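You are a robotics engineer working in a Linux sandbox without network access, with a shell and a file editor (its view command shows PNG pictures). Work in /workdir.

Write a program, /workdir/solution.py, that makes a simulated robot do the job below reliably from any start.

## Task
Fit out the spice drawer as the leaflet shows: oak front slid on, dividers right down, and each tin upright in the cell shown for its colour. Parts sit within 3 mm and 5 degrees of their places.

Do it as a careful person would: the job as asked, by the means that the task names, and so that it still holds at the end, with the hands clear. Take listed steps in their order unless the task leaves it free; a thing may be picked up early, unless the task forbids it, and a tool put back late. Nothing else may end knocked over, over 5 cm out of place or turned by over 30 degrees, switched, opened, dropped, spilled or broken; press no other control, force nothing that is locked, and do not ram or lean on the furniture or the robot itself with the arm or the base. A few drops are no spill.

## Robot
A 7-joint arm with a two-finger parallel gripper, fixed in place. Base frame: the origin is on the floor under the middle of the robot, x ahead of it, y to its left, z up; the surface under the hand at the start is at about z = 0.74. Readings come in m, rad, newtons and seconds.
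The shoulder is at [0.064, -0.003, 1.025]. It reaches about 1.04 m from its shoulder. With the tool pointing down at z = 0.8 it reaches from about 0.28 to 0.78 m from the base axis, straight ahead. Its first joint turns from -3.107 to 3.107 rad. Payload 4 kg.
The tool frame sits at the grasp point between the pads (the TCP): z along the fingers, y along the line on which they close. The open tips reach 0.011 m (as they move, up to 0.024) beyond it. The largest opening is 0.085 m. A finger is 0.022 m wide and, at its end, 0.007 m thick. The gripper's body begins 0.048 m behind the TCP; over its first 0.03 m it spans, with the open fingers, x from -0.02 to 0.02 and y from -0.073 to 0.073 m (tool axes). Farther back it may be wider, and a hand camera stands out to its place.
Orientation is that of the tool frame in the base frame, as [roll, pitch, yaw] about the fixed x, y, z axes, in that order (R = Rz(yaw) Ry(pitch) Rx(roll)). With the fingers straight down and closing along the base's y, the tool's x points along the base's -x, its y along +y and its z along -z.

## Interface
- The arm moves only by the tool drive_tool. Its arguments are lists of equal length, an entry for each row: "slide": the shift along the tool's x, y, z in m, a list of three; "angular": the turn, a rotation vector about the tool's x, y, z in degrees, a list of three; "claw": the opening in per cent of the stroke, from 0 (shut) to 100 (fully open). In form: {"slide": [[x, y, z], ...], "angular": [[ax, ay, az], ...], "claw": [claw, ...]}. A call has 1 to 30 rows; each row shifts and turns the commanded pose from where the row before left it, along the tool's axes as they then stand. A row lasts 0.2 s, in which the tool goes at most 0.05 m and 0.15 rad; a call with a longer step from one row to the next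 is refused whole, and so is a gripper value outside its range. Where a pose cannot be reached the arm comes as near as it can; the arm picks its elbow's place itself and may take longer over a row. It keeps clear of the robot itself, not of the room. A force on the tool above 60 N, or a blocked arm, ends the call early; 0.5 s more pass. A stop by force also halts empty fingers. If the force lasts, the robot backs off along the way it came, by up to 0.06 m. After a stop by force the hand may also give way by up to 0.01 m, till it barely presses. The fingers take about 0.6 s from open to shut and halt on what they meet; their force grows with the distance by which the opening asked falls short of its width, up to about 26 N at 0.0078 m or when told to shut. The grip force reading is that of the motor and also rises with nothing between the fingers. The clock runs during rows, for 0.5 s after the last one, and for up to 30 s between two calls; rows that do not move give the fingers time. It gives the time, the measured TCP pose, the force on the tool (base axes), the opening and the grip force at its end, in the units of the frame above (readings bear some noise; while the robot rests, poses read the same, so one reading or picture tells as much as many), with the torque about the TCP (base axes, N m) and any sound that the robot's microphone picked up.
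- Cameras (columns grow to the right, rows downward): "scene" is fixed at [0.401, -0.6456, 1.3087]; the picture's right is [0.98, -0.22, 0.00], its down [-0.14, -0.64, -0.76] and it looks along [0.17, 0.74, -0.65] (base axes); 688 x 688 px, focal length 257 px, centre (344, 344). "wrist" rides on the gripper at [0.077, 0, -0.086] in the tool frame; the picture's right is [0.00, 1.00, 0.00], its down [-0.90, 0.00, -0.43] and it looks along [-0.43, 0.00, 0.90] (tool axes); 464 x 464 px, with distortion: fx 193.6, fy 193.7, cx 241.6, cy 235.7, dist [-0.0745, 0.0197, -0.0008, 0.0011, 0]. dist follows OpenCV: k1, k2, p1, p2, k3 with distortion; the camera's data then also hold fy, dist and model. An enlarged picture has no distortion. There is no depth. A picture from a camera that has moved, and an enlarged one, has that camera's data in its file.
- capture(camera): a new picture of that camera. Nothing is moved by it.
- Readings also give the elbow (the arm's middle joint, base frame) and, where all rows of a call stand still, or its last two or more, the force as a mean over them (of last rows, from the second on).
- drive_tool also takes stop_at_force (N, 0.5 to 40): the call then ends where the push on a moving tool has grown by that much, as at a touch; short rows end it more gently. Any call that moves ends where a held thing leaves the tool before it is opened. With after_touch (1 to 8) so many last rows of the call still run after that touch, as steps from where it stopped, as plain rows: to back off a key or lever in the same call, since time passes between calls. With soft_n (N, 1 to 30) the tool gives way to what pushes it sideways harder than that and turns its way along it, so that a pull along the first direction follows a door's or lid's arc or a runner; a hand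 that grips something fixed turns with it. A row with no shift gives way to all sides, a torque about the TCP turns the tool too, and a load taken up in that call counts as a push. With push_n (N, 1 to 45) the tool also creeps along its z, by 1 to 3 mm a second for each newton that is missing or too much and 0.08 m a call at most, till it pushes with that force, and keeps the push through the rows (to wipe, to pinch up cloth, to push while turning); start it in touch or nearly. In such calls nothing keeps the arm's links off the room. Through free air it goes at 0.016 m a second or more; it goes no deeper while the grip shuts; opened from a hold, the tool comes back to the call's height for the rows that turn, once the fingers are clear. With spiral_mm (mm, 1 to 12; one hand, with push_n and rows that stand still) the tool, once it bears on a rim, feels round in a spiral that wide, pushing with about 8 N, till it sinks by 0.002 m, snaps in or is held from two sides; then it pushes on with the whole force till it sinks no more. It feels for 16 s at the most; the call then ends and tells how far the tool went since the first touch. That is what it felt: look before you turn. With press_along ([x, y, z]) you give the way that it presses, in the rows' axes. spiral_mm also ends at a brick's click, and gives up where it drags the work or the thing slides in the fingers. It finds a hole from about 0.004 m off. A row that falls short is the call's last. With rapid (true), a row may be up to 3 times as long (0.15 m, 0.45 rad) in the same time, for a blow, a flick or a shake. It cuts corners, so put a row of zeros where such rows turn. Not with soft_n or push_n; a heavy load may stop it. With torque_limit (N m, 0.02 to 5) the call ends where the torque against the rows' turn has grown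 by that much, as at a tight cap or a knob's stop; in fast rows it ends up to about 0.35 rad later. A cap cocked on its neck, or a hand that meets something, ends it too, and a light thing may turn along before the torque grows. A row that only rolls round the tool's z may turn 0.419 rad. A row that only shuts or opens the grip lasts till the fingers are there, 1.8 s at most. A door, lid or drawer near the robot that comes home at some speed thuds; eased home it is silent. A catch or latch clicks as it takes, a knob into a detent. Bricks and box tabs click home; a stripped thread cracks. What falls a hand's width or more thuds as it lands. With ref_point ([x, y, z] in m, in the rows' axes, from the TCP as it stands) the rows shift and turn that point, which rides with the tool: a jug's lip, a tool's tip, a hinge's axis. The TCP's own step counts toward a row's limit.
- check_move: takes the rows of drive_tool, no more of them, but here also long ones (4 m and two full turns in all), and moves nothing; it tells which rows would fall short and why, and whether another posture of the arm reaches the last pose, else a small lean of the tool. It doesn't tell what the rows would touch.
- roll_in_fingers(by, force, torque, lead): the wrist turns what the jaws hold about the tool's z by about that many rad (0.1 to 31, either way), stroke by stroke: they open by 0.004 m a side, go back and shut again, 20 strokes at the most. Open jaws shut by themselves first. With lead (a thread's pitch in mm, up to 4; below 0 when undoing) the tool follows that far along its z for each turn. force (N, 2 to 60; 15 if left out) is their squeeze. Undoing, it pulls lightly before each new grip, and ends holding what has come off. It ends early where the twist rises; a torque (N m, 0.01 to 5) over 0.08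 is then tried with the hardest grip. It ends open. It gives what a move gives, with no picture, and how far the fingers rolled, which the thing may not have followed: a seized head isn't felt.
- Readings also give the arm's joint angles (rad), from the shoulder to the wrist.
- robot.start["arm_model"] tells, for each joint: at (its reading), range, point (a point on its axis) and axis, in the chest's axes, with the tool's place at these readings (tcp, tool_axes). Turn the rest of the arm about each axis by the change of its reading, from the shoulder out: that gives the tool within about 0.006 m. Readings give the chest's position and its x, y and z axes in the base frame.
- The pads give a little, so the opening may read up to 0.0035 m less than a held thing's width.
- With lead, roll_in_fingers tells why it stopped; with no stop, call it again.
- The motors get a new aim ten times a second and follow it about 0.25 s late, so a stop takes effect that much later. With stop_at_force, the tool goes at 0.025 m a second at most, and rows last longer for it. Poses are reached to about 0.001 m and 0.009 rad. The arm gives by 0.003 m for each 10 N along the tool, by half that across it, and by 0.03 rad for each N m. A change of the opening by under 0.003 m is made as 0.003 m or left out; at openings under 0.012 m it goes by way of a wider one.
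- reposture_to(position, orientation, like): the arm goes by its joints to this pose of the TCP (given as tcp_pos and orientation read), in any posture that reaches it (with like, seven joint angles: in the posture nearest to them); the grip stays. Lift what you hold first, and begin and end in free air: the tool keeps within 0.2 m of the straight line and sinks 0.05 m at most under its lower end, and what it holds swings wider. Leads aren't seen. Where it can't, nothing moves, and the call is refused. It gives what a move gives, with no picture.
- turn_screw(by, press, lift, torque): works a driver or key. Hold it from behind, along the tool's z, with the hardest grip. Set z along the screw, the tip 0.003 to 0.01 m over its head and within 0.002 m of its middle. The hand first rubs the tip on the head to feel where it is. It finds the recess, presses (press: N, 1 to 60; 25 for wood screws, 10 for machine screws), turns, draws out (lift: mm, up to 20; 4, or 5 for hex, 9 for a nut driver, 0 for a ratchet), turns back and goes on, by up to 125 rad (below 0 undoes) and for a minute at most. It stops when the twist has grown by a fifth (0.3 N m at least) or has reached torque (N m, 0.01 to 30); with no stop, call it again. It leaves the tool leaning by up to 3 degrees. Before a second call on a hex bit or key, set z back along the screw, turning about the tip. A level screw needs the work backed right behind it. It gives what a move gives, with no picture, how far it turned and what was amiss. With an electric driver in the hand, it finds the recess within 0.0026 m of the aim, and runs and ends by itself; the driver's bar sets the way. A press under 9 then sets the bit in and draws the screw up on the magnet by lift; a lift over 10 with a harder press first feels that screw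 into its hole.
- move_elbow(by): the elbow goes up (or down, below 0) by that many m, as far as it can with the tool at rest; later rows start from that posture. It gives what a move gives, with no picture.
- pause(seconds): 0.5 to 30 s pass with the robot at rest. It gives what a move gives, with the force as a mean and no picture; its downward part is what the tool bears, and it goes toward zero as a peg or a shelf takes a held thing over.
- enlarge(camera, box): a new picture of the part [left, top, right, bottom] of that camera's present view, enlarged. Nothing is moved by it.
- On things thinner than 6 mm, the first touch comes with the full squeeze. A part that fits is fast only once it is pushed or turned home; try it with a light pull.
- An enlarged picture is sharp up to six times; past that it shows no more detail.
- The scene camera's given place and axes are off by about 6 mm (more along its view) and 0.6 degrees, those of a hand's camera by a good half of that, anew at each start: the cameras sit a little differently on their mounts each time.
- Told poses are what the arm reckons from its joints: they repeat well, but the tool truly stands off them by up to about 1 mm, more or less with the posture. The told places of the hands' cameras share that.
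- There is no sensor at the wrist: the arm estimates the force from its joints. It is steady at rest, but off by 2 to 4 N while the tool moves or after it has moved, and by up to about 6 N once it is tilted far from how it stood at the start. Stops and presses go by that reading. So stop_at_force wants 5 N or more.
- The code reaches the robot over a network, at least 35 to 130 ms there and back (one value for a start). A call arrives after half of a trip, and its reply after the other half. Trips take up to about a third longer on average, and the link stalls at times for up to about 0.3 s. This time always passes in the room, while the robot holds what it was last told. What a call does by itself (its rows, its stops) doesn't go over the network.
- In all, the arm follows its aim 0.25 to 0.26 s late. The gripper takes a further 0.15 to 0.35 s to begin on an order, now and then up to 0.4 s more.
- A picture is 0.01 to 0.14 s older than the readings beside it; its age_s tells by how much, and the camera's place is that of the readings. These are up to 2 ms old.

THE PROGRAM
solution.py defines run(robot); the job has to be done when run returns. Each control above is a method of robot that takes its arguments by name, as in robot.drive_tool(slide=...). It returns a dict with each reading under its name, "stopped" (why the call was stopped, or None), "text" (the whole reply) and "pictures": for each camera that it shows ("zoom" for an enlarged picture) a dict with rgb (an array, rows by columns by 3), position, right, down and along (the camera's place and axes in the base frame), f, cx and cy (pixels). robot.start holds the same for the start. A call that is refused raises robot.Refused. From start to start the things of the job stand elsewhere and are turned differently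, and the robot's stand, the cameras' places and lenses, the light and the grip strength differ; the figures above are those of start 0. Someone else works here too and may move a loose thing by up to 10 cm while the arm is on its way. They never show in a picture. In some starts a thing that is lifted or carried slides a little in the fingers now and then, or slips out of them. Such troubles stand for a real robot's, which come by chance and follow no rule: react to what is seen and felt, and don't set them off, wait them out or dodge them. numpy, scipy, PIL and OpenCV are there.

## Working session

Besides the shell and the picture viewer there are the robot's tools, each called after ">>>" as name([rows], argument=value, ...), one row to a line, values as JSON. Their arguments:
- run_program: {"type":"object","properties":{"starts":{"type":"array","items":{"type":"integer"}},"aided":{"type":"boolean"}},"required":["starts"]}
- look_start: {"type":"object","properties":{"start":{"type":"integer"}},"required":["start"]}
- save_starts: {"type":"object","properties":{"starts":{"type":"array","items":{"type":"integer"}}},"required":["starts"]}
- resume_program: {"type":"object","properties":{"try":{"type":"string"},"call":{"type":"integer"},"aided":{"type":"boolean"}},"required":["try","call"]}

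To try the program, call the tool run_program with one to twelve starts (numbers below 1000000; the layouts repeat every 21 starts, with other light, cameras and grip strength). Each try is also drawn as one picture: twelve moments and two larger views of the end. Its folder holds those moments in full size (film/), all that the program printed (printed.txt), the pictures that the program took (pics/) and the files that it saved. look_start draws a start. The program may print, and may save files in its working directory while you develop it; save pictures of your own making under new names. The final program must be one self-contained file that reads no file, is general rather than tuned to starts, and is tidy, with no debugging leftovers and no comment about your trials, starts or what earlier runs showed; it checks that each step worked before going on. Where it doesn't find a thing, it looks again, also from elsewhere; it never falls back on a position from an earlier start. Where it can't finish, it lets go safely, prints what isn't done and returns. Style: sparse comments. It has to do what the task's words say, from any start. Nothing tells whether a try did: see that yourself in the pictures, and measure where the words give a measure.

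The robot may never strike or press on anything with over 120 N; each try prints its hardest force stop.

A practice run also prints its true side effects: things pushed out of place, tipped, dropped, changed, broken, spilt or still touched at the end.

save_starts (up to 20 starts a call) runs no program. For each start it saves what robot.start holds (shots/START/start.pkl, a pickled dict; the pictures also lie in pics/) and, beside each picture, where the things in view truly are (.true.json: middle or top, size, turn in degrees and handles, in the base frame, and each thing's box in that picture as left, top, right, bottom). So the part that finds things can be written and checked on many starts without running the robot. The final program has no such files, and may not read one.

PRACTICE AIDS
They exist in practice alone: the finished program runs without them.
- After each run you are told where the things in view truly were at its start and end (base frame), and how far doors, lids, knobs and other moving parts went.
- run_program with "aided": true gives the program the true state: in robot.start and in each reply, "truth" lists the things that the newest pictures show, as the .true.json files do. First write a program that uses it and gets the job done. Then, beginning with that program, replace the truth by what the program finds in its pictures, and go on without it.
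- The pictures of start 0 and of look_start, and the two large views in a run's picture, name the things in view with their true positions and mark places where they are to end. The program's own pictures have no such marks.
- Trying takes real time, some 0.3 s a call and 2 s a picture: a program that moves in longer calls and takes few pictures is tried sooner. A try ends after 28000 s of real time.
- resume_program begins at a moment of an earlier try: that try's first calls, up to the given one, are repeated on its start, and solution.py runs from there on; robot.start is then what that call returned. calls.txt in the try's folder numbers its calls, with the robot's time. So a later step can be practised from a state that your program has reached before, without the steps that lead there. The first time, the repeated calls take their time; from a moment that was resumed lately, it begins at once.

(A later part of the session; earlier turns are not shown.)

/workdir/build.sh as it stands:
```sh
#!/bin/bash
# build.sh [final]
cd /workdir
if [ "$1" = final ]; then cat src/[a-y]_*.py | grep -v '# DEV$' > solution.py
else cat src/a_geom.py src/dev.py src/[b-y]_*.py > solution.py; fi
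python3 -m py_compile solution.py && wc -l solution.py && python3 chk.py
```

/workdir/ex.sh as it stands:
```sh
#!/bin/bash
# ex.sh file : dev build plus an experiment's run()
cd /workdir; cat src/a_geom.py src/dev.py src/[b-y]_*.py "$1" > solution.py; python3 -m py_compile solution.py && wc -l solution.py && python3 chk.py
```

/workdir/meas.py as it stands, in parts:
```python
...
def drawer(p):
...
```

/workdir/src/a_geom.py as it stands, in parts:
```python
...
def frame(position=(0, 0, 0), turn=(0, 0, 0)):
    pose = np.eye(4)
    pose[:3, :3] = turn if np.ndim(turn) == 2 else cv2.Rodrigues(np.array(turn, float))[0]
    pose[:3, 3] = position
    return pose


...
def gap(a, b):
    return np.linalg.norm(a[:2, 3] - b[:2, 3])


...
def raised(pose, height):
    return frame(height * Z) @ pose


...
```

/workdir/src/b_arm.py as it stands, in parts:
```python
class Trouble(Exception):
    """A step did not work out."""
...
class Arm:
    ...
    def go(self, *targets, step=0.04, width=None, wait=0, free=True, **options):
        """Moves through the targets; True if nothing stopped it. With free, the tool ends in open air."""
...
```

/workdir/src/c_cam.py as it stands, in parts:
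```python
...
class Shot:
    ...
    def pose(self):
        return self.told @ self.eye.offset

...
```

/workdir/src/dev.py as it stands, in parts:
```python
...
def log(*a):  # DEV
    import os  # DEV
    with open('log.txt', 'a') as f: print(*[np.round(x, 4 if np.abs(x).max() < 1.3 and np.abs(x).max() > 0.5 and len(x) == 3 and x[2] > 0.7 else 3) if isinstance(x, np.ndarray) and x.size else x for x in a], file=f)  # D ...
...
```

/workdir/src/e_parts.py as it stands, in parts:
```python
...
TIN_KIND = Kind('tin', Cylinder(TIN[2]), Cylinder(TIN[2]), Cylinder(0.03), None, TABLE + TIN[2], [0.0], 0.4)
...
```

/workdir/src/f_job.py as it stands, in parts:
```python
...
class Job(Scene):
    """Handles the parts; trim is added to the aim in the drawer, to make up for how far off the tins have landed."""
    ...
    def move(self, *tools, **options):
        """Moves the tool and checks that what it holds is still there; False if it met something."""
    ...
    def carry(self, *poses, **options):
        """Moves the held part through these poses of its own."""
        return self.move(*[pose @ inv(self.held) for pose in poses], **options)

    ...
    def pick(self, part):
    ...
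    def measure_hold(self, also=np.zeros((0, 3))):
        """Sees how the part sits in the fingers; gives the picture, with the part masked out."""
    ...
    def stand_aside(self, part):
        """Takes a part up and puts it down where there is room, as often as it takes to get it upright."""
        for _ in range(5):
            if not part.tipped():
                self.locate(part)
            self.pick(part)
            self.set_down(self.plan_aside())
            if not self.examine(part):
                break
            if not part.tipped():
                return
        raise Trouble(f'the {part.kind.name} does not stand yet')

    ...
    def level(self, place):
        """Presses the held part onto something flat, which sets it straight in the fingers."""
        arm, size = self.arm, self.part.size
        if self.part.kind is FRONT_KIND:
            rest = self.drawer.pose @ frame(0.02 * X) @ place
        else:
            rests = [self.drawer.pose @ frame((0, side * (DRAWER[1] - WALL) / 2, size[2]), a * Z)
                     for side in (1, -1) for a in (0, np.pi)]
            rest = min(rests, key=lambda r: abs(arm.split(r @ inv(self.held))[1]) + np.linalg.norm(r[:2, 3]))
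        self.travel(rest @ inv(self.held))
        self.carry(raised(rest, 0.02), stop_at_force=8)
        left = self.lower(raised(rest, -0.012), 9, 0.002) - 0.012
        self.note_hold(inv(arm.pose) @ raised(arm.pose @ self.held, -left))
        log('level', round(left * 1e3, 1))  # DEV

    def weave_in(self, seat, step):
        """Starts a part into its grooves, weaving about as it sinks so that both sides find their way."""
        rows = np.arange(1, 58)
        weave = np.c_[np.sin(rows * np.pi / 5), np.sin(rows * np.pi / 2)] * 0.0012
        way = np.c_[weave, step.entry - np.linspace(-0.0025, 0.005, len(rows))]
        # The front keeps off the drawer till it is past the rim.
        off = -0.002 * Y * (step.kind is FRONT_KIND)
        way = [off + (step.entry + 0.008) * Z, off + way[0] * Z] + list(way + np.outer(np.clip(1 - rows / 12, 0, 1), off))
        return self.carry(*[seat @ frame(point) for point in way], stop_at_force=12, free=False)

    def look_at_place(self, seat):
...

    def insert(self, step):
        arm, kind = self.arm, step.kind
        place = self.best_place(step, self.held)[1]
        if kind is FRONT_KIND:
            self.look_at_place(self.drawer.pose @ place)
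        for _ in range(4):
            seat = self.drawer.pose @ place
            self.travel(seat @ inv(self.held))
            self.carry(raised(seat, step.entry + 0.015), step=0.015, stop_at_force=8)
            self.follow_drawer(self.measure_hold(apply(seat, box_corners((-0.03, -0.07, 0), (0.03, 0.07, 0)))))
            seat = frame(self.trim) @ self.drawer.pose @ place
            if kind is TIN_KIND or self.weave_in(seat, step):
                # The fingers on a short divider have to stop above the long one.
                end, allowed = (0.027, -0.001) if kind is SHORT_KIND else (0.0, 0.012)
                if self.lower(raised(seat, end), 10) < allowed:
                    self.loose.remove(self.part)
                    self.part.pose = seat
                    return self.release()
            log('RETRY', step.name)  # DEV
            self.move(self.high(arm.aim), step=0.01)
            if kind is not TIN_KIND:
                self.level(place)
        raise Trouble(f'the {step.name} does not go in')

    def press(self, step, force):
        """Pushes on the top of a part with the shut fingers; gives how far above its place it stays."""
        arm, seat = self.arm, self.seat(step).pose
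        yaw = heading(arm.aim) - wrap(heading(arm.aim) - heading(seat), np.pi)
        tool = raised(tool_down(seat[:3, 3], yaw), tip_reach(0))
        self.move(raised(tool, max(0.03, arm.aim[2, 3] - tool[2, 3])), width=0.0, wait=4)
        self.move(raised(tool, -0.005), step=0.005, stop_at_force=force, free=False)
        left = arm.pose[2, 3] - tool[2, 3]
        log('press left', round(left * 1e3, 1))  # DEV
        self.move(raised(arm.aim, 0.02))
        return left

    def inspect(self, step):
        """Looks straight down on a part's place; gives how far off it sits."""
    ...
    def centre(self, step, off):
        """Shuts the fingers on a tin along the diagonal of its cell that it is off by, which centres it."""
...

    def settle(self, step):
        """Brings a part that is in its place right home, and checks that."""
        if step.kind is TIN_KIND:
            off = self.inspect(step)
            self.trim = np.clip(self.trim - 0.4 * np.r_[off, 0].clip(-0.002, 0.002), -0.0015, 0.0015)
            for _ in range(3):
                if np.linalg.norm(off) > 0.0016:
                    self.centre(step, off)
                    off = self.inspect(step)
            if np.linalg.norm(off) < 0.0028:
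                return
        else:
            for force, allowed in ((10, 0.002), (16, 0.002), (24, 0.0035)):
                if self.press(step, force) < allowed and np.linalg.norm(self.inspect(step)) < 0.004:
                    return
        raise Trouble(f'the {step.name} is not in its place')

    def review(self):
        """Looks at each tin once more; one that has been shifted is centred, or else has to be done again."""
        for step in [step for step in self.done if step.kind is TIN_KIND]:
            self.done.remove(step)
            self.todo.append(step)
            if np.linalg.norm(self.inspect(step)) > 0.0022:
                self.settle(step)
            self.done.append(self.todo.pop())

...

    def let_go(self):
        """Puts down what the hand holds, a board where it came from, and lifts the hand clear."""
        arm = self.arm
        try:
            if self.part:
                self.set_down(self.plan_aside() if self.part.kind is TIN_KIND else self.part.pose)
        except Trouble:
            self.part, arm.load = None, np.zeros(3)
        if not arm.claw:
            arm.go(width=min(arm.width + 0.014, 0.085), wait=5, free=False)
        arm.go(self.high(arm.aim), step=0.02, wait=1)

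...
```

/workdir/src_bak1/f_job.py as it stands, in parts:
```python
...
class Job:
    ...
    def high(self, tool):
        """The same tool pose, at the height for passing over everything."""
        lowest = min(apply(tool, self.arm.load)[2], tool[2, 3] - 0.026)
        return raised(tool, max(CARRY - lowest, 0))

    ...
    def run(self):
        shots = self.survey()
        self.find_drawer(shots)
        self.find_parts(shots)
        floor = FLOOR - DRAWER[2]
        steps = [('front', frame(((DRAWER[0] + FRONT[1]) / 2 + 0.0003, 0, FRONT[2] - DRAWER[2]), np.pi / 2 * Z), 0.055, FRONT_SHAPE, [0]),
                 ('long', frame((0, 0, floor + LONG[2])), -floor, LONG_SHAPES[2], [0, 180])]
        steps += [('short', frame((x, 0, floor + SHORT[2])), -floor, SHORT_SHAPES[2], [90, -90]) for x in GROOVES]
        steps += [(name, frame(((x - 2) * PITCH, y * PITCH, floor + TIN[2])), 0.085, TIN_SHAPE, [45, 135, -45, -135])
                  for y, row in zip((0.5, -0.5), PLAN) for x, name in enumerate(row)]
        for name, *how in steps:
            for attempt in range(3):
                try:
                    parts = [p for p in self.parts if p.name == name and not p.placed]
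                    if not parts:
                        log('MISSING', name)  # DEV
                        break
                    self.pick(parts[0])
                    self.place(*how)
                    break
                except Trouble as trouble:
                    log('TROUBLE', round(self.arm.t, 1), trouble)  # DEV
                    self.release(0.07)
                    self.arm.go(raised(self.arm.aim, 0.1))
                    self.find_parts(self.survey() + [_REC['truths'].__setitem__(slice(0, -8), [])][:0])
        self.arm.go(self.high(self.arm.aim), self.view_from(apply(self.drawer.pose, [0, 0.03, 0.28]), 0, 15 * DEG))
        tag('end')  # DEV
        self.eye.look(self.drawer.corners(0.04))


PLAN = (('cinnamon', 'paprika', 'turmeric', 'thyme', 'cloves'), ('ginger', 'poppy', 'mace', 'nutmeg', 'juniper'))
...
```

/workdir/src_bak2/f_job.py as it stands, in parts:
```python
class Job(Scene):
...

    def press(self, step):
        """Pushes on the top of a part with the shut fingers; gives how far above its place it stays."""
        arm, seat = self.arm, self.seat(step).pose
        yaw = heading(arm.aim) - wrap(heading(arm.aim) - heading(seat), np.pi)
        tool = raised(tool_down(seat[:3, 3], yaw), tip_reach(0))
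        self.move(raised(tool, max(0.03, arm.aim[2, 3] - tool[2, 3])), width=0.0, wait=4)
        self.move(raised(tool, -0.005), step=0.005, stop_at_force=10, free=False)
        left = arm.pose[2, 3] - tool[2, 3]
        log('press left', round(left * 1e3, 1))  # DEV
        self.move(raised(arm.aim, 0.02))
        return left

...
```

```bash
cd /workdir && cp -r src src_bak10 && python3 - <<'E'
p='src/f_job.py'; s=open(p).read()
def rep(a,b):
    global s
    assert s.count(a)==1,(s.count(a),a)
    s=s.replace(a,b)
rep("left = self.lower(raised(rest, -0.012), 9, 0.002) - 0.012","left = self.lower(raised(rest, -0.012), 20, 0.002) - 0.012")
rep('''        """Starts a part into its grooves, weaving about as it sinks so that both sides find their way."""
''','''        """Starts a part into its grooves, weaving about as it sinks so that both sides find their way; False if they don't."""
''')
rep('''        return self.carry(*[seat @ frame(point) for point in way], stop_at_force=12, free=False)
''','''        done = self.carry(*[seat @ frame(point) for point in way], stop_at_force=12, free=False)
        return done and self.arm.pose[2, 3] - self.arm.aim[2, 3] < 0.002
''')
rep('''    def insert(self, step):
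''','''    def insert(self, step, askew):
''')
rep('''        for _ in range(4):
            seat = self.drawer.pose @ place
''','''        for attempt in range(4):
            if (askew or attempt) and kind is not TIN_KIND:
                self.level(place)
            seat = self.drawer.pose @ place
''')
rep('''            if kind is not TIN_KIND:
                self.level(place)
        raise Trouble(f'the {step.name} does not go in')
''','''        raise Trouble(f'the {step.name} does not go in')
''')
rep('''    def press(self, step, force):
        """Pushes on the top of a part with the shut fingers; gives how far above its place it stays."""
''','''    def press(self, step):
        """Pushes on the top of a board with the shut fingers, harder if need be; gives how far above its place it stays."""
''')
rep('''        self.move(raised(tool, -0.005), step=0.005, stop_at_force=force, free=False)
        left = arm.pose[2, 3] - tool[2, 3]
        log('press left', round(left * 1e3, 1))  # DEV
        self.move(raised(arm.aim, 0.02))
        return left
''','''        for force, beyond in ((10, 0.005), (16, 0.005), (24, 0.007)):
            self.move(raised(tool, -beyond), step=0.005, stop_at_force=force, free=False)
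            left = arm.pose[2, 3] - tool[2, 3]
            log('press left', round(left * 1e3, 1))  # DEV
            self.move(raised(arm.aim, 0.02))
            if left < 0.002:
                break
        return left
''')
a=s.index('    def settle(self, step):'); b=s.index('    def review(self):')
s=s[:a]+'''    def settle(self, step):
        """Checks that a part is in its place, and centres a tin that is a little off."""
        off = self.inspect(step)
        if step.kind is TIN_KIND:
            self.trim = np.clip(self.trim - 0.4 * np.r_[off, 0].clip(-0.002, 0.002), -0.0015, 0.0015)
            for _ in range(3):
                if np.linalg.norm(off) > 0.0016:
                    self.centre(step, off)
                    off = self.inspect(step)
        elif np.linalg.norm(off) > 0.004:
            off = self.inspect(step)
        if np.linalg.norm(off) > (0.0028 if step.kind is TIN_KIND else 0.004):
            raise Trouble(f'the {step.name} is not in its place')

'''+s[b:]
a=s.index('        self.pick(part)\n        try:\n            self.measure_hold()'); b=s.index('    def let_go(self):')
s=s[:a]+'''        for attempt in range(3):
            self.pick(part)
            try:
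                self.measure_hold()
                self.insert(step, askew=attempt > 0)
            except Slipped:
                if gap(part.pose, self.seat(step).pose) > 0.01:
                    raise
                self.loose.remove(part)
                self.arm.go(self.high(self.arm.aim))
            left = 0.0 if step.kind is TIN_KIND else self.press(step)
            if left < 0.0035:
                return self.settle(step)
            # A board that has jammed on its way down is drawn out again.
            part.pose = raised(self.seat(step).pose, left)
            self.loose.append(part)
        raise Trouble(f'the {step.name} does not go right down')

'''+s[b:]
open(p,'w').write(s)
E
cat > dev/e16.py <<'E'


def run(robot):
    """Dev: misaims boards on purpose, so that one end catches; short divider 2 is let go while askew."""
    job = Job(robot); arm = job.arm
    job.review = lambda: None
    orig, weave, lower, seen = job.fit_part, job.weave_in, job.lower, Counter()
    def weave_in(seat, step):
        seen[step.name] += 1
        if seen[step.name] == 1 and step.name != 'short divider 4':
            sign = 1 if len(seen) % 2 else -1
            log('MISAIM', step.name, sign)
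            weave(seat @ frame(sign * 0.003 * X), step)
            if step.name == 'short divider 2':
                lower(raised(seat @ frame(sign * 0.003 * X), 0.027), 10)
                job.lower = lambda *a: (setattr(job, 'lower', lower), -0.004)[1]
                return True
            if step.name == 'short divider 1':
                lower(raised(seat @ frame(sign * 0.003 * X), 0.027), 10)
            if step.name == 'long divider':
                lower(raised(seat @ frame(sign * 0.003 * X), 0.0), 10)
            return False
        return weave(seat, step)
    def fit_part(step):
        if step.kind is TIN_KIND: raise KeyboardInterrupt
        orig(step)
    job.fit_part, job.weave_in = fit_part, weave_in
    try: job.run()
    except KeyboardInterrupt: pass
E
./ex.sh dev/e16.py
```

```text
1787 solution.py
unused: []
```

>>> run_program(starts=[69,76,2])

```text
start 69: the program ran to its end; ended at 462 s after 205 calls; force stops 0; side effects: none; picture: runs/048_start69/film.png
truly, at the start (base frame, m): oak drawer front middle [0.795, -0.246, 0.786], turned -3.0 degrees; long divider middle [0.764, 0.026, 0.767], turned -79.0 degrees; short divider middle [0.704, -0.063, 0.767], turned -79.0 degrees; short divider middle [0.675, 0.086, 0.767], turned -79.0 degrees; short divider middle [0.742, -0.055, 0.767], turned -79.0 degrees; short divider middle [0.712, 0.094, 0.767], turned -79.0 degrees; cinnamon tin middle [0.614, 0.319, 0.782], turned -120.0 degrees; paprika tin middle [0.561, 0.218, 0.782], turned -96.0 degrees; turmeric tin middle [0.421, -0.277, 0.782], turned -130.0 degrees; thyme tin middle [0.722, 0.225, 0.782], turned -70.0 degrees; cloves tin middle [0.422, 0.247, 0.782], turned -65.0 degrees; ginger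 tin middle [0.615, -0.23, 0.782], turned -133.0 degrees; poppy seeds tin middle [0.713, 0.325, 0.782], turned -132.0 degrees; mace tin middle [0.637, 0.222, 0.782], turned -105.0 degrees; nutmeg tin middle [0.556, -0.365, 0.782], turned -49.0 degrees; juniper tin middle [0.397, -0.164, 0.782], turned 106.0 degrees
truly, at the end (base frame, m): oak drawer front middle [0.573, -0.17, 0.787], turned -91.0 degrees; long divider middle [0.575, -0.002, 0.769], turned -91.0 degrees; short divider middle [0.574, -0.032, 0.769], turned 179.0 degrees; short divider middle [0.574, -0.092, 0.769], turned 179.0 degrees; short divider middle [0.576, 0.088, 0.769], turned 180.0 degrees; short divider middle [0.575, 0.027, 0.769], turned 179.0 degrees; cinnamon tin middle [0.614, 0.319, 0.782], turned -120.0 degrees; paprika tin middle [0.561, 0.218, 0.782], turned -96.0 degrees; turmeric tin middle [0.421, -0.277, 0.782], turned -130.0 degrees; thyme tin middle [0.722, 0.225, 0.782], turned -70.0 degrees; cloves tin middle [0.422, 0.247, 0.782], turned -65.0 degrees; ginger tin middle [0.615, -0.23, 0.782], turned -133.0 degrees; poppy seeds tin middle [0.713, 0.325, 0.782], turned -132.0 degrees; mace tin middle [0.637, 0.222, 0.782], turned -105.0 degrees; nutmeg tin middle [0.556, -0.365, 0.782], turned -49.0 degrees; juniper tin middle [0.397, -0.164, 0.782], turned 106.0 degrees

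start 76: the program ran to its end; ended at 469 s after 205 calls; force stops 0; side effects: none; picture: runs/048_start76/film.png
truly, at the start (base frame, m): oak drawer front middle [0.755, -0.444, 0.786], turned -16.0 degrees; long divider middle [0.756, -0.095, 0.767], turned -87.0 degrees; short divider middle [0.684, -0.175, 0.767], turned -87.0 degrees; short divider middle [0.676, -0.023, 0.767], turned -87.0 degrees; short divider middle [0.721, -0.173, 0.767], turned -87.0 degrees; short divider middle [0.714, -0.021, 0.767], turned -87.0 degrees; cinnamon tin middle [0.506, 0.075, 0.782], turned -97.0 degrees; paprika tin middle [0.417, 0.066, 0.782], turned -77.0 degrees; turmeric tin middle [0.509, -0.525, 0.782], turned -104.0 degrees; thyme tin middle [0.688, 0.085, 0.782], turned -73.0 degrees; cloves tin middle [0.508, 0.153, 0.782], turned -48.0 degrees; ginger tin middle [0.652, -0.386, 0.782], turned -136.0 degrees; poppy seeds tin middle [0.723, 0.183, 0.782], turned -123.0 degrees; mace tin middle [0.611, 0.075, 0.782], turned -86.0 degrees; nutmeg tin middle [0.646, -0.517, 0.782], turned -106.0 degrees; juniper tin middle [0.426, -0.43, 0.782], turned -20.0 degrees
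truly, at the end (base frame, m): oak drawer front middle [0.575, -0.322, 0.787], turned -90.0 degrees; long divider middle [0.576, -0.155, 0.769], turned 90.0 degrees; short divider middle [0.575, -0.185, 0.769], turned 180.0 degrees; short divider middle [0.576, -0.245, 0.769], turned 180.0 degrees; short divider middle [0.576, -0.125, 0.769], turned 180.0 degrees; short divider middle [0.576, -0.065, 0.769], turned 180.0 degrees; cinnamon tin middle [0.506, 0.075, 0.782], turned -97.0 degrees; paprika tin middle [0.417, 0.066, 0.782], turned -77.0 degrees; turmeric tin middle [0.509, -0.525, 0.782], turned -104.0 degrees; cloves tin middle [0.508, 0.153, 0.782], turned -48.0 degrees; ginger tin middle [0.652, -0.386, 0.782], turned -136.0 degrees; nutmeg tin middle [0.646, -0.517, 0.782], turned -106.0 degrees; juniper tin middle [0.426, -0.43, 0.782], turned -20.0 degrees; spice drawer box middle [0.576, -0.159, 0.769], turned -90.0 degrees; slotted divider stand middle [0.719, -0.097, 0.749], turned -87.0 degrees; leaflet middle [0.908, -0.089, 0.873], turned -92.0 degrees

start 2: the program ran to its end; ended at 582 s after 261 calls; force stops 0; side effects: none; picture: runs/048_start2/film.png
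truly, at the start (base frame, m): oak drawer front middle [0.775, -0.306, 0.786], turned 9.0 degrees; long divider middle [0.788, -0.021, 0.767], turned -90.0 degrees; short divider middle [0.712, -0.097, 0.767], turned -90.0 degrees; short divider middle [0.712, 0.055, 0.767], turned -90.0 degrees; short divider middle [0.75, -0.097, 0.767], turned -90.0 degrees; short divider middle [0.75, 0.055, 0.767], turned -90.0 degrees; cinnamon tin middle [0.649, 0.264, 0.782], turned 63.0 degrees; paprika tin middle [0.508, 0.16, 0.782], turned -129.0 degrees; turmeric tin middle [0.479, -0.436, 0.782], turned -60.0 degrees; thyme tin middle [0.728, 0.168, 0.782], turned -81.0 degrees; cloves tin middle [0.419, 0.277, 0.782], turned -52.0 degrees; ginger tin middle [0.664, -0.307, 0.782], turned -153.0 degrees; poppy seeds tin middle [0.745, 0.242, 0.782], turned -81.0 degrees; mace tin middle [0.609, 0.178, 0.782], turned -102.0 degrees; nutmeg tin middle [0.539, -0.304, 0.782], turned -74.0 degrees; juniper tin middle [0.45, -0.283, 0.782], turned -80.0 degrees
truly, at the end (base frame, m): oak drawer front middle [0.571, -0.227, 0.787], turned -90.0 degrees; long divider middle [0.572, -0.06, 0.769], turned 90.0 degrees; short divider middle [0.572, -0.09, 0.769], turned 180.0 degrees; short divider middle [0.573, 0.03, 0.769], turned 180.0 degrees; short divider middle [0.571, -0.15, 0.769], turned 180.0 degrees; short divider middle [0.572, -0.03, 0.769], turned 180.0 degrees; cinnamon tin middle [0.649, 0.264, 0.782], turned 63.0 degrees; paprika tin middle [0.508, 0.16, 0.782], turned -129.0 degrees; turmeric tin middle [0.479, -0.436, 0.782], turned -60.0 degrees; thyme tin middle [0.728, 0.168, 0.782], turned -81.0 degrees; cloves tin middle [0.419, 0.277, 0.782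], turned -52.0 degrees; ginger tin middle [0.664, -0.307, 0.782], turned -153.0 degrees; poppy seeds tin middle [0.745, 0.242, 0.782], turned -81.0 degrees; mace tin middle [0.609, 0.178, 0.782], turned -102.0 degrees; nutmeg tin middle [0.539, -0.304, 0.782], turned -74.0 degrees; juniper tin middle [0.45, -0.283, 0.782], turned -80.0 degrees
```

```bash
cd /workdir; for r in runs/048_*; do echo "### $r"; cat $r/printed.txt; grep -v "^   go\|^   shot\|^==\|^drawer\|^  part\|^find\|^grasp\|^pre " $r/log.txt | cut -c1-150; done
```

```text
### runs/048_start2
closer tin [0.4187 0.2769 0.825 ] 0.0 0.48
closer long divider [ 0.7881 -0.0205  0.7886] 0.0 0.46
closer short divider [0.7506 0.0552 0.7884] 0.0 0.66
closer short divider [ 0.7122 -0.0964  0.7884] 0.0 0.63
closer short divider [ 0.75   -0.0963  0.7884] 0.0 0.69
hold [ 0.681  0.255 -0.019] [0.002 0.003 0.104] 0.37
hold [-0.559  0.296 -0.072] [0.003 0.01  0.068] 0.51
MISAIM oak front 1
RETRY oak front
lower left 11.2
level -0.8
hold [-0.493  0.153 -0.02 ] [-0.     0.001  0.028] 0.38
lower left 0.6
press left -0.1
inspect oak front [-0.548  0.968] 0.67
hold [ 0.83   0.404 -0.013] [0.    0.003 0.195] 0.6
hold [ 0.275  0.394 -0.015] [0.    0.002 0.12 ] 0.54
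MISAIM long divider -1
lower left 24.5
RETRY long divider
lower left 10.5
level -1.5
hold [-0.415  0.111 -0.014] [ 0.     0.002 -0.034] 0.56
lower left -0.0
press left 0.0
inspect long divider [-0.037 -0.658] 0.54
hold [ 0.797  0.151 -0.004] [ 0.    -0.     0.036] 0.31
hold [-0.057  0.376 -0.005] [ 0.    -0.001  0.091] 0.5
MISAIM short divider 1 1
lower left 2.8
RETRY short divider 1
lower left 8.9
level -3.1
hold [ 0.561  0.214 -0.007] [ 0.    -0.     0.021] 0.56
lower left -3.4
press left 0.1
inspect short divider 1 [-0.994 -0.301] 0.47
hold [ 0.39   0.171 -0.004] [ 0.    -0.     0.041] 0.32
hold [-0.22   0.442 -0.007] [ 0.    -0.003  0.084] 0.46
MISAIM short divider 2 -1
lower left 4.8
press left 32.2
press left 31.5
press left 31.7
hold [-0.923  0.007  0.002] [-0.     0.001  0.003] 0.11
lower left 14.3
level 2.3
hold [-0.24   0.129 -0.002] [0.    0.    0.027] 0.13
lower left -4.4
press left -0.3
inspect short divider 2 [-2.196 -0.126] 0.38
hold [ 0.414  0.22  -0.004] [ 0.    -0.     0.054] 0.41
hold [-0.044  0.363 -0.009] [0.    0.    0.072] 0.63
MISAIM short divider 3 1
RETRY short divider 3
lower left 10.9
level -1.1
hold [ 0.07   0.101 -0.007] [ 0.    -0.     0.008] 0.58
lower left -3.8
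press left 0.3
inspect short divider 3 [-0.236 -0.273] 0.6
hold [-0.077  0.208 -0.002] [ 0.    -0.002  0.052] 0.41
hold [-0.046  0.423 -0.007] [ 0.    -0.002  0.085] 0.54
lower left -4.8
press left 0.2
inspect short divider 4 [ 0.037 -0.05 ] 0.59
### runs/048_start69
hold [-0.478 -0.226 -0.002] [-0.    -0.001 -0.089] 0.36
hold [-0.209 -0.318  0.002] [-0.    -0.007 -0.112] 0.55
MISAIM oak front 1
RETRY oak front
lower left 10.8
level -1.2
hold [ 0.076 -0.014 -0.027] [ 0.    -0.002  0.009] 0.55
lower left 0.8
press left -0.1
inspect oak front [-0.527 -0.53 ] 0.45
hold [-0.084 -0.132 -0.002] [-0.     0.    -0.052] 0.42
hold [-0.019 -0.049 -0.   ] [-0.     0.     0.002] 0.35
MISAIM long divider -1
lower left 15.6
RETRY long divider
lower left 27.6
level 15.6
hold [-0.222 -0.231  0.01 ] [-0.    -0.001 -0.049] 0.54
lower left 0.0
press left 0.0
inspect long divider [ 0.143 -0.235] 0.7
hold [-0.245 -0.388 -0.003] [-0.     0.002 -0.093] 0.67
hold [ 0.031 -0.088 -0.006] [-0.     0.003 -0.022] 0.69
MISAIM short divider 1 1
lower left 1.4
RETRY short divider 1
lower left 11.0
level -1.0
hold [ 0.681 -0.013  0.003] [ 0.    -0.003 -0.003] 0.68
lower left -3.9
press left 0.3
inspect short divider 1 [-1.553  0.028] 0.47
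hold [-1.009 -0.462  0.002] [-0.     0.001 -0.113] 0.62
hold [-0.239 -0.037  0.004] [ 0.    -0.003 -0.005] 0.64
MISAIM short divider 2 -1
lower left -4.1
press left 0.0
inspect short divider 2 [ 1.228 -0.284] 0.59
hold [-0.018 -0.453 -0.   ] [-0.     0.002 -0.109] 0.73
hold [-0.192 -0.053  0.005] [ 0.    -0.002 -0.009] 0.71
MISAIM short divider 3 1
RETRY short divider 3
lower left 11.8
level -0.2
hold [-0.148 -0.024  0.005] [ 0.    -0.004 -0.001] 0.68
lower left -4.6
press left 0.0
inspect short divider 3 [-1.351  0.077] 0.46
hold [-0.408 -0.459  0.002] [-0.    -0.001 -0.113] 0.72
hold [-0.284 -0.059  0.005] [ 0.    -0.003 -0.008] 0.71
lower left -4.5
press left -0.1
inspect short divider 4 [-1.319  0.113] 0.4
### runs/048_start76
hold [-0.253 -0.193 -0.022] [-0.     0.002 -0.026] 0.17
hold [-0.633 -0.068 -0.023] [-0.     0.003  0.009] 0.2
MISAIM oak front 1
RETRY oak front
lower left 11.3
level -0.7
hold [-0.836 -0.109 -0.03 ] [-0.     0.007 -0.022] 0.32
lower left 0.8
press left -0.2
inspect oak front [-0.339  0.826] 0.39
hold [-0.934 -0.32  -0.002] [ 0.     0.001 -0.165] 0.64
hold [-0.027  0.027 -0.003] [ 0.    -0.001  0.039] 0.56
MISAIM long divider -1
lower left -0.2
RETRY long divider
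lower left 6.4
level -5.6
hold [-0.409 -0.016  0.004] [ 0.    -0.002  0.044] 0.52
lower left 0.0
press left 0.0
inspect long divider [0.22  0.098] 0.56
hold [-1.172 -0.357  0.   ] [ 0.    -0.001 -0.092] 0.68
hold [-0.452 -0.061  0.005] [ 0.    -0.002 -0.009] 0.54
MISAIM short divider 1 1
lower left -0.0
RETRY short divider 1
lower left 8.5
level -3.5
hold [ 0.496 -0.04   0.004] [ 0.    -0.003 -0.004] 0.55
lower left -3.2
press left -0.1
inspect short divider 1 [-1.453 -0.344] 0.43
hold [-1.112 -0.27   0.   ] [ 0.     0.001 -0.066] 0.71
hold [-0.387 -0.12   0.004] [ 0.    -0.002 -0.03 ] 0.53
MISAIM short divider 2 -1
lower left -4.3
press left 0.0
inspect short divider 2 [ 0.467 -0.133] 0.58
hold [-0.925 -0.314  0.   ] [ 0.     0.    -0.074] 0.71
hold [-0.388 -0.1    0.005] [ 0.    -0.002 -0.029] 0.62
MISAIM short divider 3 1
RETRY short divider 3
lower left 10.6
level -1.4
hold [ 0.07  -0.038  0.005] [ 0.    -0.003 -0.004] 0.56
lower left -4.3
press left 0.4
inspect short divider 3 [-0.569  0.03 ] 0.55
hold [-0.808 -0.176 -0.   ] [ 0.     0.002 -0.042] 0.67
hold [-0.28  -0.168  0.004] [ 0.    -0.003 -0.032] 0.64
lower left -3.9
press left 0.1
inspect short divider 4 [-1.767 -0.215] 0.57
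```

```bash
cd /workdir && ./build.sh final && grep -n "log(\|tag(\|DEV\|_REC\|pickle\|open(" solution.py; python3 -m pyflakes solution.py 2>&1 | head; awk 'length>135' solution.py | wc -l; sed -n '/^def render_\|^def without/,/^ON_TABLE/p' solution.py | head -5; sed -n 140,336p src/d_fit.py
```

```text
1701 solution.py
unused: []
273:        self.tone = np.log(self.smooth + 60) * 160
652:    return float(np.exp(say @ np.log(total / (count + 3) + 0.03) / say.sum())) if count.any() else 0.0
731:            apart = ((np.log(colours + 25)[:, None, None] - np.log(ramps + 25)) ** 2).sum(-1)
734:            row[:] = *-weight @ np.log(likely / (likely.sum(1, keepdims=True) + 1e-3) + 0.02), weight.sum()
746:            lid = np.log(shot.sample(shot.smooth, uv) + 15).mean(2)
763:            wall = np.log(shot.sample(shot.smooth, uv) + 15).mean(2)
python3.13: No module named pyflakes
0
def without(shot, things, drawer):
    """A copy of the shot with the edges of these things, and what is behind the drawer, masked out."""
    masked = copy.copy(shot)
    masked.free, masked.drawer = shot.free.copy(), drawer
    for thing in things:

def edge_field(image):
    """Per pixel, a bounded edge strength with twice the direction of the edge's normal as its phase."""
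    gx, gy = cv2.Sobel(image, -1, 1, 0, scale=1 / 8), cv2.Sobel(image, -1, 0, 1, scale=1 / 8)
    tensor = np.dstack([(gx * gx - gy * gy).sum(2), 2 * (gx * gy).sum(2)])
    power = np.linalg.norm(tensor, axis=2, keepdims=True)
    return tensor / (power + 1e-6) * power / (power + 6 * np.sqrt(power) + 12)


def plane_field(shots, area, height, cell):
    """The shots' mean edge field on a level plane, with the plane's points."""
    xs, ys = np.arange(area[0], area[1], cell), np.arange(area[2], area[3], cell)
    grid = np.dstack([*np.meshgrid(xs, ys), np.full((len(ys), len(xs)), height)])
    total, weights = 0, 0
    for shot in shots:
        uv = shot.pixels(grid)
        rays = shot.pose[:3, 3] - grid
        shows = cv2.erode(shot.shows(uv).astype(np.uint8), np.ones((3, 3), np.uint8))
        weight = (shows * unit(rays)[..., 2] ** 3).astype(np.float32)[..., None]
        blur = cell * shot.f / rays[0, 0, 2] / 2.5
        tone = cv2.GaussianBlur(shot.tone, (0, 0), blur) if blur > 0.6 else shot.tone
        total, weights = total + edge_field(shot.sample(tone, uv)) * weight, weights + weight
    return cv2.GaussianBlur(total / (weights + 0.25), (0, 0), 0.6), grid


def balance(along):
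    """Weights for edge points that keep the long edges from outvoting the short ones."""
    group = np.abs(along).argmax(1)
    weights = np.bincount(group)[group] ** -0.6
    return weights / weights.sum()


def search(shots, shape, area, height, yaws, count, cell=0.002, apart=0.02):
    """The level poses at which the shape's top outline matches best."""
    points, along = shape.outline()
    half = int(np.linalg.norm(points[:, :2], axis=1).max() / cell) + 2
    pad = half * cell
    field, grid = plane_field(shots, np.add(area, [-pad, pad, -pad, pad]), height, cell)
    spectrum = fft2(field[..., 0] + 1j * field[..., 1], [next_fast_len(n) for n in grid.shape[:2]])
    grid = grid[half:-half, half:-half]
    best, best_yaw = np.full(grid.shape[:2], -1, np.float32), np.zeros(grid.shape[:2])
    for yaw in yaws:
        cols, rows = (apply(frame(turn=yaw * Z), points)[:, :2] / cell + half).T
        phase = -np.exp(2j * (np.arctan2(along[:, 1], along[:, 0]) + yaw)) * balance(along)
        kernel = np.zeros(spectrum.shape, np.complex64)
        for dr, dc in itertools.product((0, 1), repeat=2):
            share = np.abs(1 - dr - rows % 1) * np.abs(1 - dc - cols % 1)
            np.add.at(kernel, (rows.astype(int) + dr, cols.astype(int) + dc), phase * share)
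        score = ifft2(spectrum * fft2(kernel).conj()).real[:len(best), :best.shape[1]]
        best_yaw[score > best] = yaw
        best = np.maximum(best, score).astype(np.float32)
    poses = []
    for _ in range(count):
        row, col = np.unravel_index(best.argmax(), best.shape)
        if best[row, col] <= 0:
            break
        poses.append(frame(grid[row, col], best_yaw[row, col] * Z))
        cv2.circle(best, (int(col), int(row)), int(apart / cell), -1, -1)
    return poses


def sift(shots, shape, turns, shifts, count, blur=0.0025):
    """Tries each of the poses in turns at each of the shifts; gives the best shift of the best few."""
    scores = np.zeros((len(turns), len(shifts)))
    for shot in shots:
        middle = turns[0][:3, 3] + shifts.mean(0)
        if not shot.shows(shot.pixels(middle + box_corners((-0.04, -0.04, 0), (0.04, 0.04, 0)))).any():
            continue
        field = edge_field(shot.tone) * shot.free[..., None]
        field = cv2.GaussianBlur(field, (0, 0), blur * shot.f / np.linalg.norm(middle - shot.pose[:3, 3]))
        moves = (shifts @ shot.pose[:3, :3]).astype(np.float32).T[:, :, None]
        for score, pose in zip(scores, turns):
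            seen = inv(shot.pose) @ pose
            points, along = shape.edges(inv(seen)[:3, 3])
            chosen = np.searchsorted(np.cumsum(balance(along)), np.arange(0.5, 48) / 48)
            q, along = apply(seen, points[chosen]), along[chosen] @ seen[:3, :3].T
            way = along[:, :2] - q[:, :2] / q[:, 2:] * along[:, 2:]
            phase = -(way @ [1, 1j]) ** 2 / ((way ** 2).sum(1) + 0.1) / len(q)
            x, y, z = moves + q.T.astype(np.float32)[:, None]
            zoom = np.float32(shot.f) / np.maximum(z, 0.004)
            values = cv2.remap(field, x * zoom + np.float32(shot.centre[0]), y * zoom + np.float32(shot.centre[1]), cv2.INTER_LINEAR)
            score += values.reshape(len(shifts), -1) @ np.c_[phase.real, phase.imag].ravel().astype(np.float32)
    return [frame(shifts[scores[k].argmax()]) @ turns[k] for k in np.argsort(-scores.max(1))[:count]]


def behind_drawer(points, viewer):
    """Which points beside the drawer, given in its frame, it hides from the viewer."""
    rays = viewer - points
    at_rim = points[:, :2] - rays[:, :2] * points[:, 2:] / rays[:, 2:]
    within, crosses = ((np.abs(xy) < DRAWER[:2] / 2).all(1) for xy in (points[:, :2], at_rim))
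    return (points[:, 2] < 0) & crosses & ~within


def project_edges(shot, shape, pose):
    """The edge points that the shot shows: place and direction on the part; pixel, normal and pixels per metre."""
    points, along = shape.edges(apply(inv(pose), shot.pose[:3, 3]))
    uv = shot.pixels(apply(pose, points))
    step = shot.pixels(apply(pose, points + 1e-4 * along)) - uv
    scale = shot.f / np.maximum(apply(inv(shot.pose) @ pose, points)[:, 2], 0.004)
    keep = shot.shows(uv) & (np.linalg.norm(step, axis=1) > 0.2e-4 * scale)
    if shot.drawer:
        keep &= ~behind_drawer(*[apply(inv(shot.drawer.pose), p) for p in (apply(pose, points), shot.pose[:3, 3])])
    return points[keep], along[keep], uv[keep], unit(step[keep])[:, ::-1] * [1, -1], scale[keep]


def without(shot, things, drawer):
    """A copy of the shot with the edges of these things, and what is behind the drawer, masked out."""
    masked = copy.copy(shot)
    masked.free, masked.drawer = shot.free.copy(), drawer
    for thing in things:
        _, _, uv, _, scale = project_edges(shot, thing.shape, thing.pose)
        for centre, radius in zip(np.round(uv).astype(int).tolist(), np.ceil(0.002 * scale).astype(int).tolist()):
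            cv2.circle(masked.free, centre, radius, 0, -1)
    return masked


def nearest_edges(shot, uv, normals, reach):
    """For each point, how far along its normal the picture's edge lies, and how much to trust that."""
    steps = np.arange(-np.ceil(reach) - 1.5, np.ceil(reach) + 1.6, 0.5)
    line = uv[:, None] + steps[:, None] * normals[:, None]
    sideways = normals[:, None, ::-1] * [1, -1]
    strips = np.array([shot.sample(shot.smooth, line + k * sideways) for k in (-2, 0, 2)])
    profile = strips.mean(0)
    slope = np.linalg.norm(profile[:, 2:] - profile[:, :-2], axis=2)
    across = np.linalg.norm(strips[2] - strips[0], axis=2)[:, 2:-2] / 4
    left, middle, right = slope[:, :-2], slope[:, 1:-1], slope[:, 2:]
    strength = np.clip(middle - 2 * across - 1.5, 0, None) * (middle >= left) * (middle >= right)
    trust = strength / (strength + 4)
    k = (np.sqrt(strength) * np.exp(-(steps[2:-2] / reach) ** 2)).argmax(1)
    left, middle, right, trust = (a[np.arange(len(uv)), k] for a in (left, middle, right, trust))
    return steps[2:-2][k] + np.clip(0.25 * (left - right) / np.minimum(left - 2 * middle + right, -1e-6), -0.5, 0.5), trust


def fit(shots, shape, pose, slack, reaches=(0.004, 0.002, 0.001, 0.001), calibrate=None):
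    """Pulls the pose onto the pictures' edges; slack is its leeway along and about its own axes.

    Given the pose as each shot alone shows it (calibrate), the camera's offset is solved for too.
    """
    eye, start = shots[0].eye, pose
    alone, calibrate = calibrate, calibrate is not None
    prior = np.r_[slack, np.array([0.003] * 3 + [0.006] * 3) if calibrate else np.zeros(6)].clip(1e-7) ** -2
    for reach in reaches:
        found = []
        for shot, guess in zip(shots, alone or [pose] * len(shots)):
            points, _, uv, normals, scale = project_edges(shot, shape, guess)
            if len(points) >= 6:
                pixels = np.clip(reach * np.median(scale), 1.5, 30)
                shift, trust = nearest_edges(shot, uv, normals, pixels)
                found.append((shot, points, uv + shift[:, None] * normals, normals, trust, max(pixels / 3, 0.5)))
        widths, alone = (30, 10, 4, 2, 1) if alone else (1, 1, 1), None
        for width in widths:
            hessian = np.diag(prior)
            moved = inv(start) @ pose
            gradient = prior * np.r_[moved[:3, 3], rotvec(moved), eye.offset[:3, 3], rotvec(eye.offset)] * np.repeat([1, calibrate], 6)
            for shot, points, targets, normals, trust, spread in found:
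                seen = inv(shot.pose) @ pose
                q = apply(seen, points)
                miss = ((shot.pixels(apply(pose, points)) - targets) * normals).sum(1)
                pull = np.c_[normals, -(normals * q[:, :2]).sum(1) / q[:, 2]] * shot.f / q[:, 2:]
                own = pull @ seen[:3, :3]
                jacobian = np.c_[own, np.cross(points, own), -pull, -np.cross(q, pull)]
                weight = trust / (1 + (miss / spread / width) ** 2) ** 2 / (3 * spread) ** 2
                hessian += jacobian.T @ (jacobian * weight[:, None])
                gradient += jacobian.T @ (weight * miss)
            change = -np.linalg.solve(hessian, gradient)
            pose = pose @ frame(change[:3], change[3:6])
            if calibrate:
                eye.offset = eye.offset @ frame(change[6:9], change[9:])
    return pose


def as_each_shows(shots, shape, pose):
    """The pose shifted a little to suit each shot, since views from far apart never quite agree."""
    return [fit([shot], shape, pose, (0.002, 0.002, 0.002, 0, 0, 0), (0.002, 0.001)) for shot in shots]


def support(shots, shape, poses):
    """How well the pictures bear out the shape's edges at one pose, or one for each, from 0 to 1."""
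    total, count = np.zeros(3), np.zeros(3)
    for shot, pose in zip(shots, np.broadcast_to(poses, (len(shots), 4, 4))):
        points, along, uv, normals, scale = project_edges(shot, shape, pose)
        if len(points) >= 6:
            near = max(0.8, 0.0005 * np.median(scale))
            shift, trust = nearest_edges(shot, uv, normals, 2 * near)
            group = np.abs(along).argmax(1)
            total += np.bincount(group, trust * np.exp(-0.5 * (shift / near) ** 2), 3)
            count += np.bincount(group, minlength=3)
    say = np.sqrt(count)
    return float(np.exp(say @ np.log(total / (count + 3) + 0.03) / say.sum())) if count.any() else 0.0


def best_fit(shots, shape, poses, slack, **options):
    """The best supported of these poses once fitted, and its support."""
    fits = [fit(shots, shape, pose, slack, **options) for pose in poses]
    return max(((pose, support(shots, shape, pose)) for pose in fits), key=lambda f: f[1], default=(None, 0.0))
```

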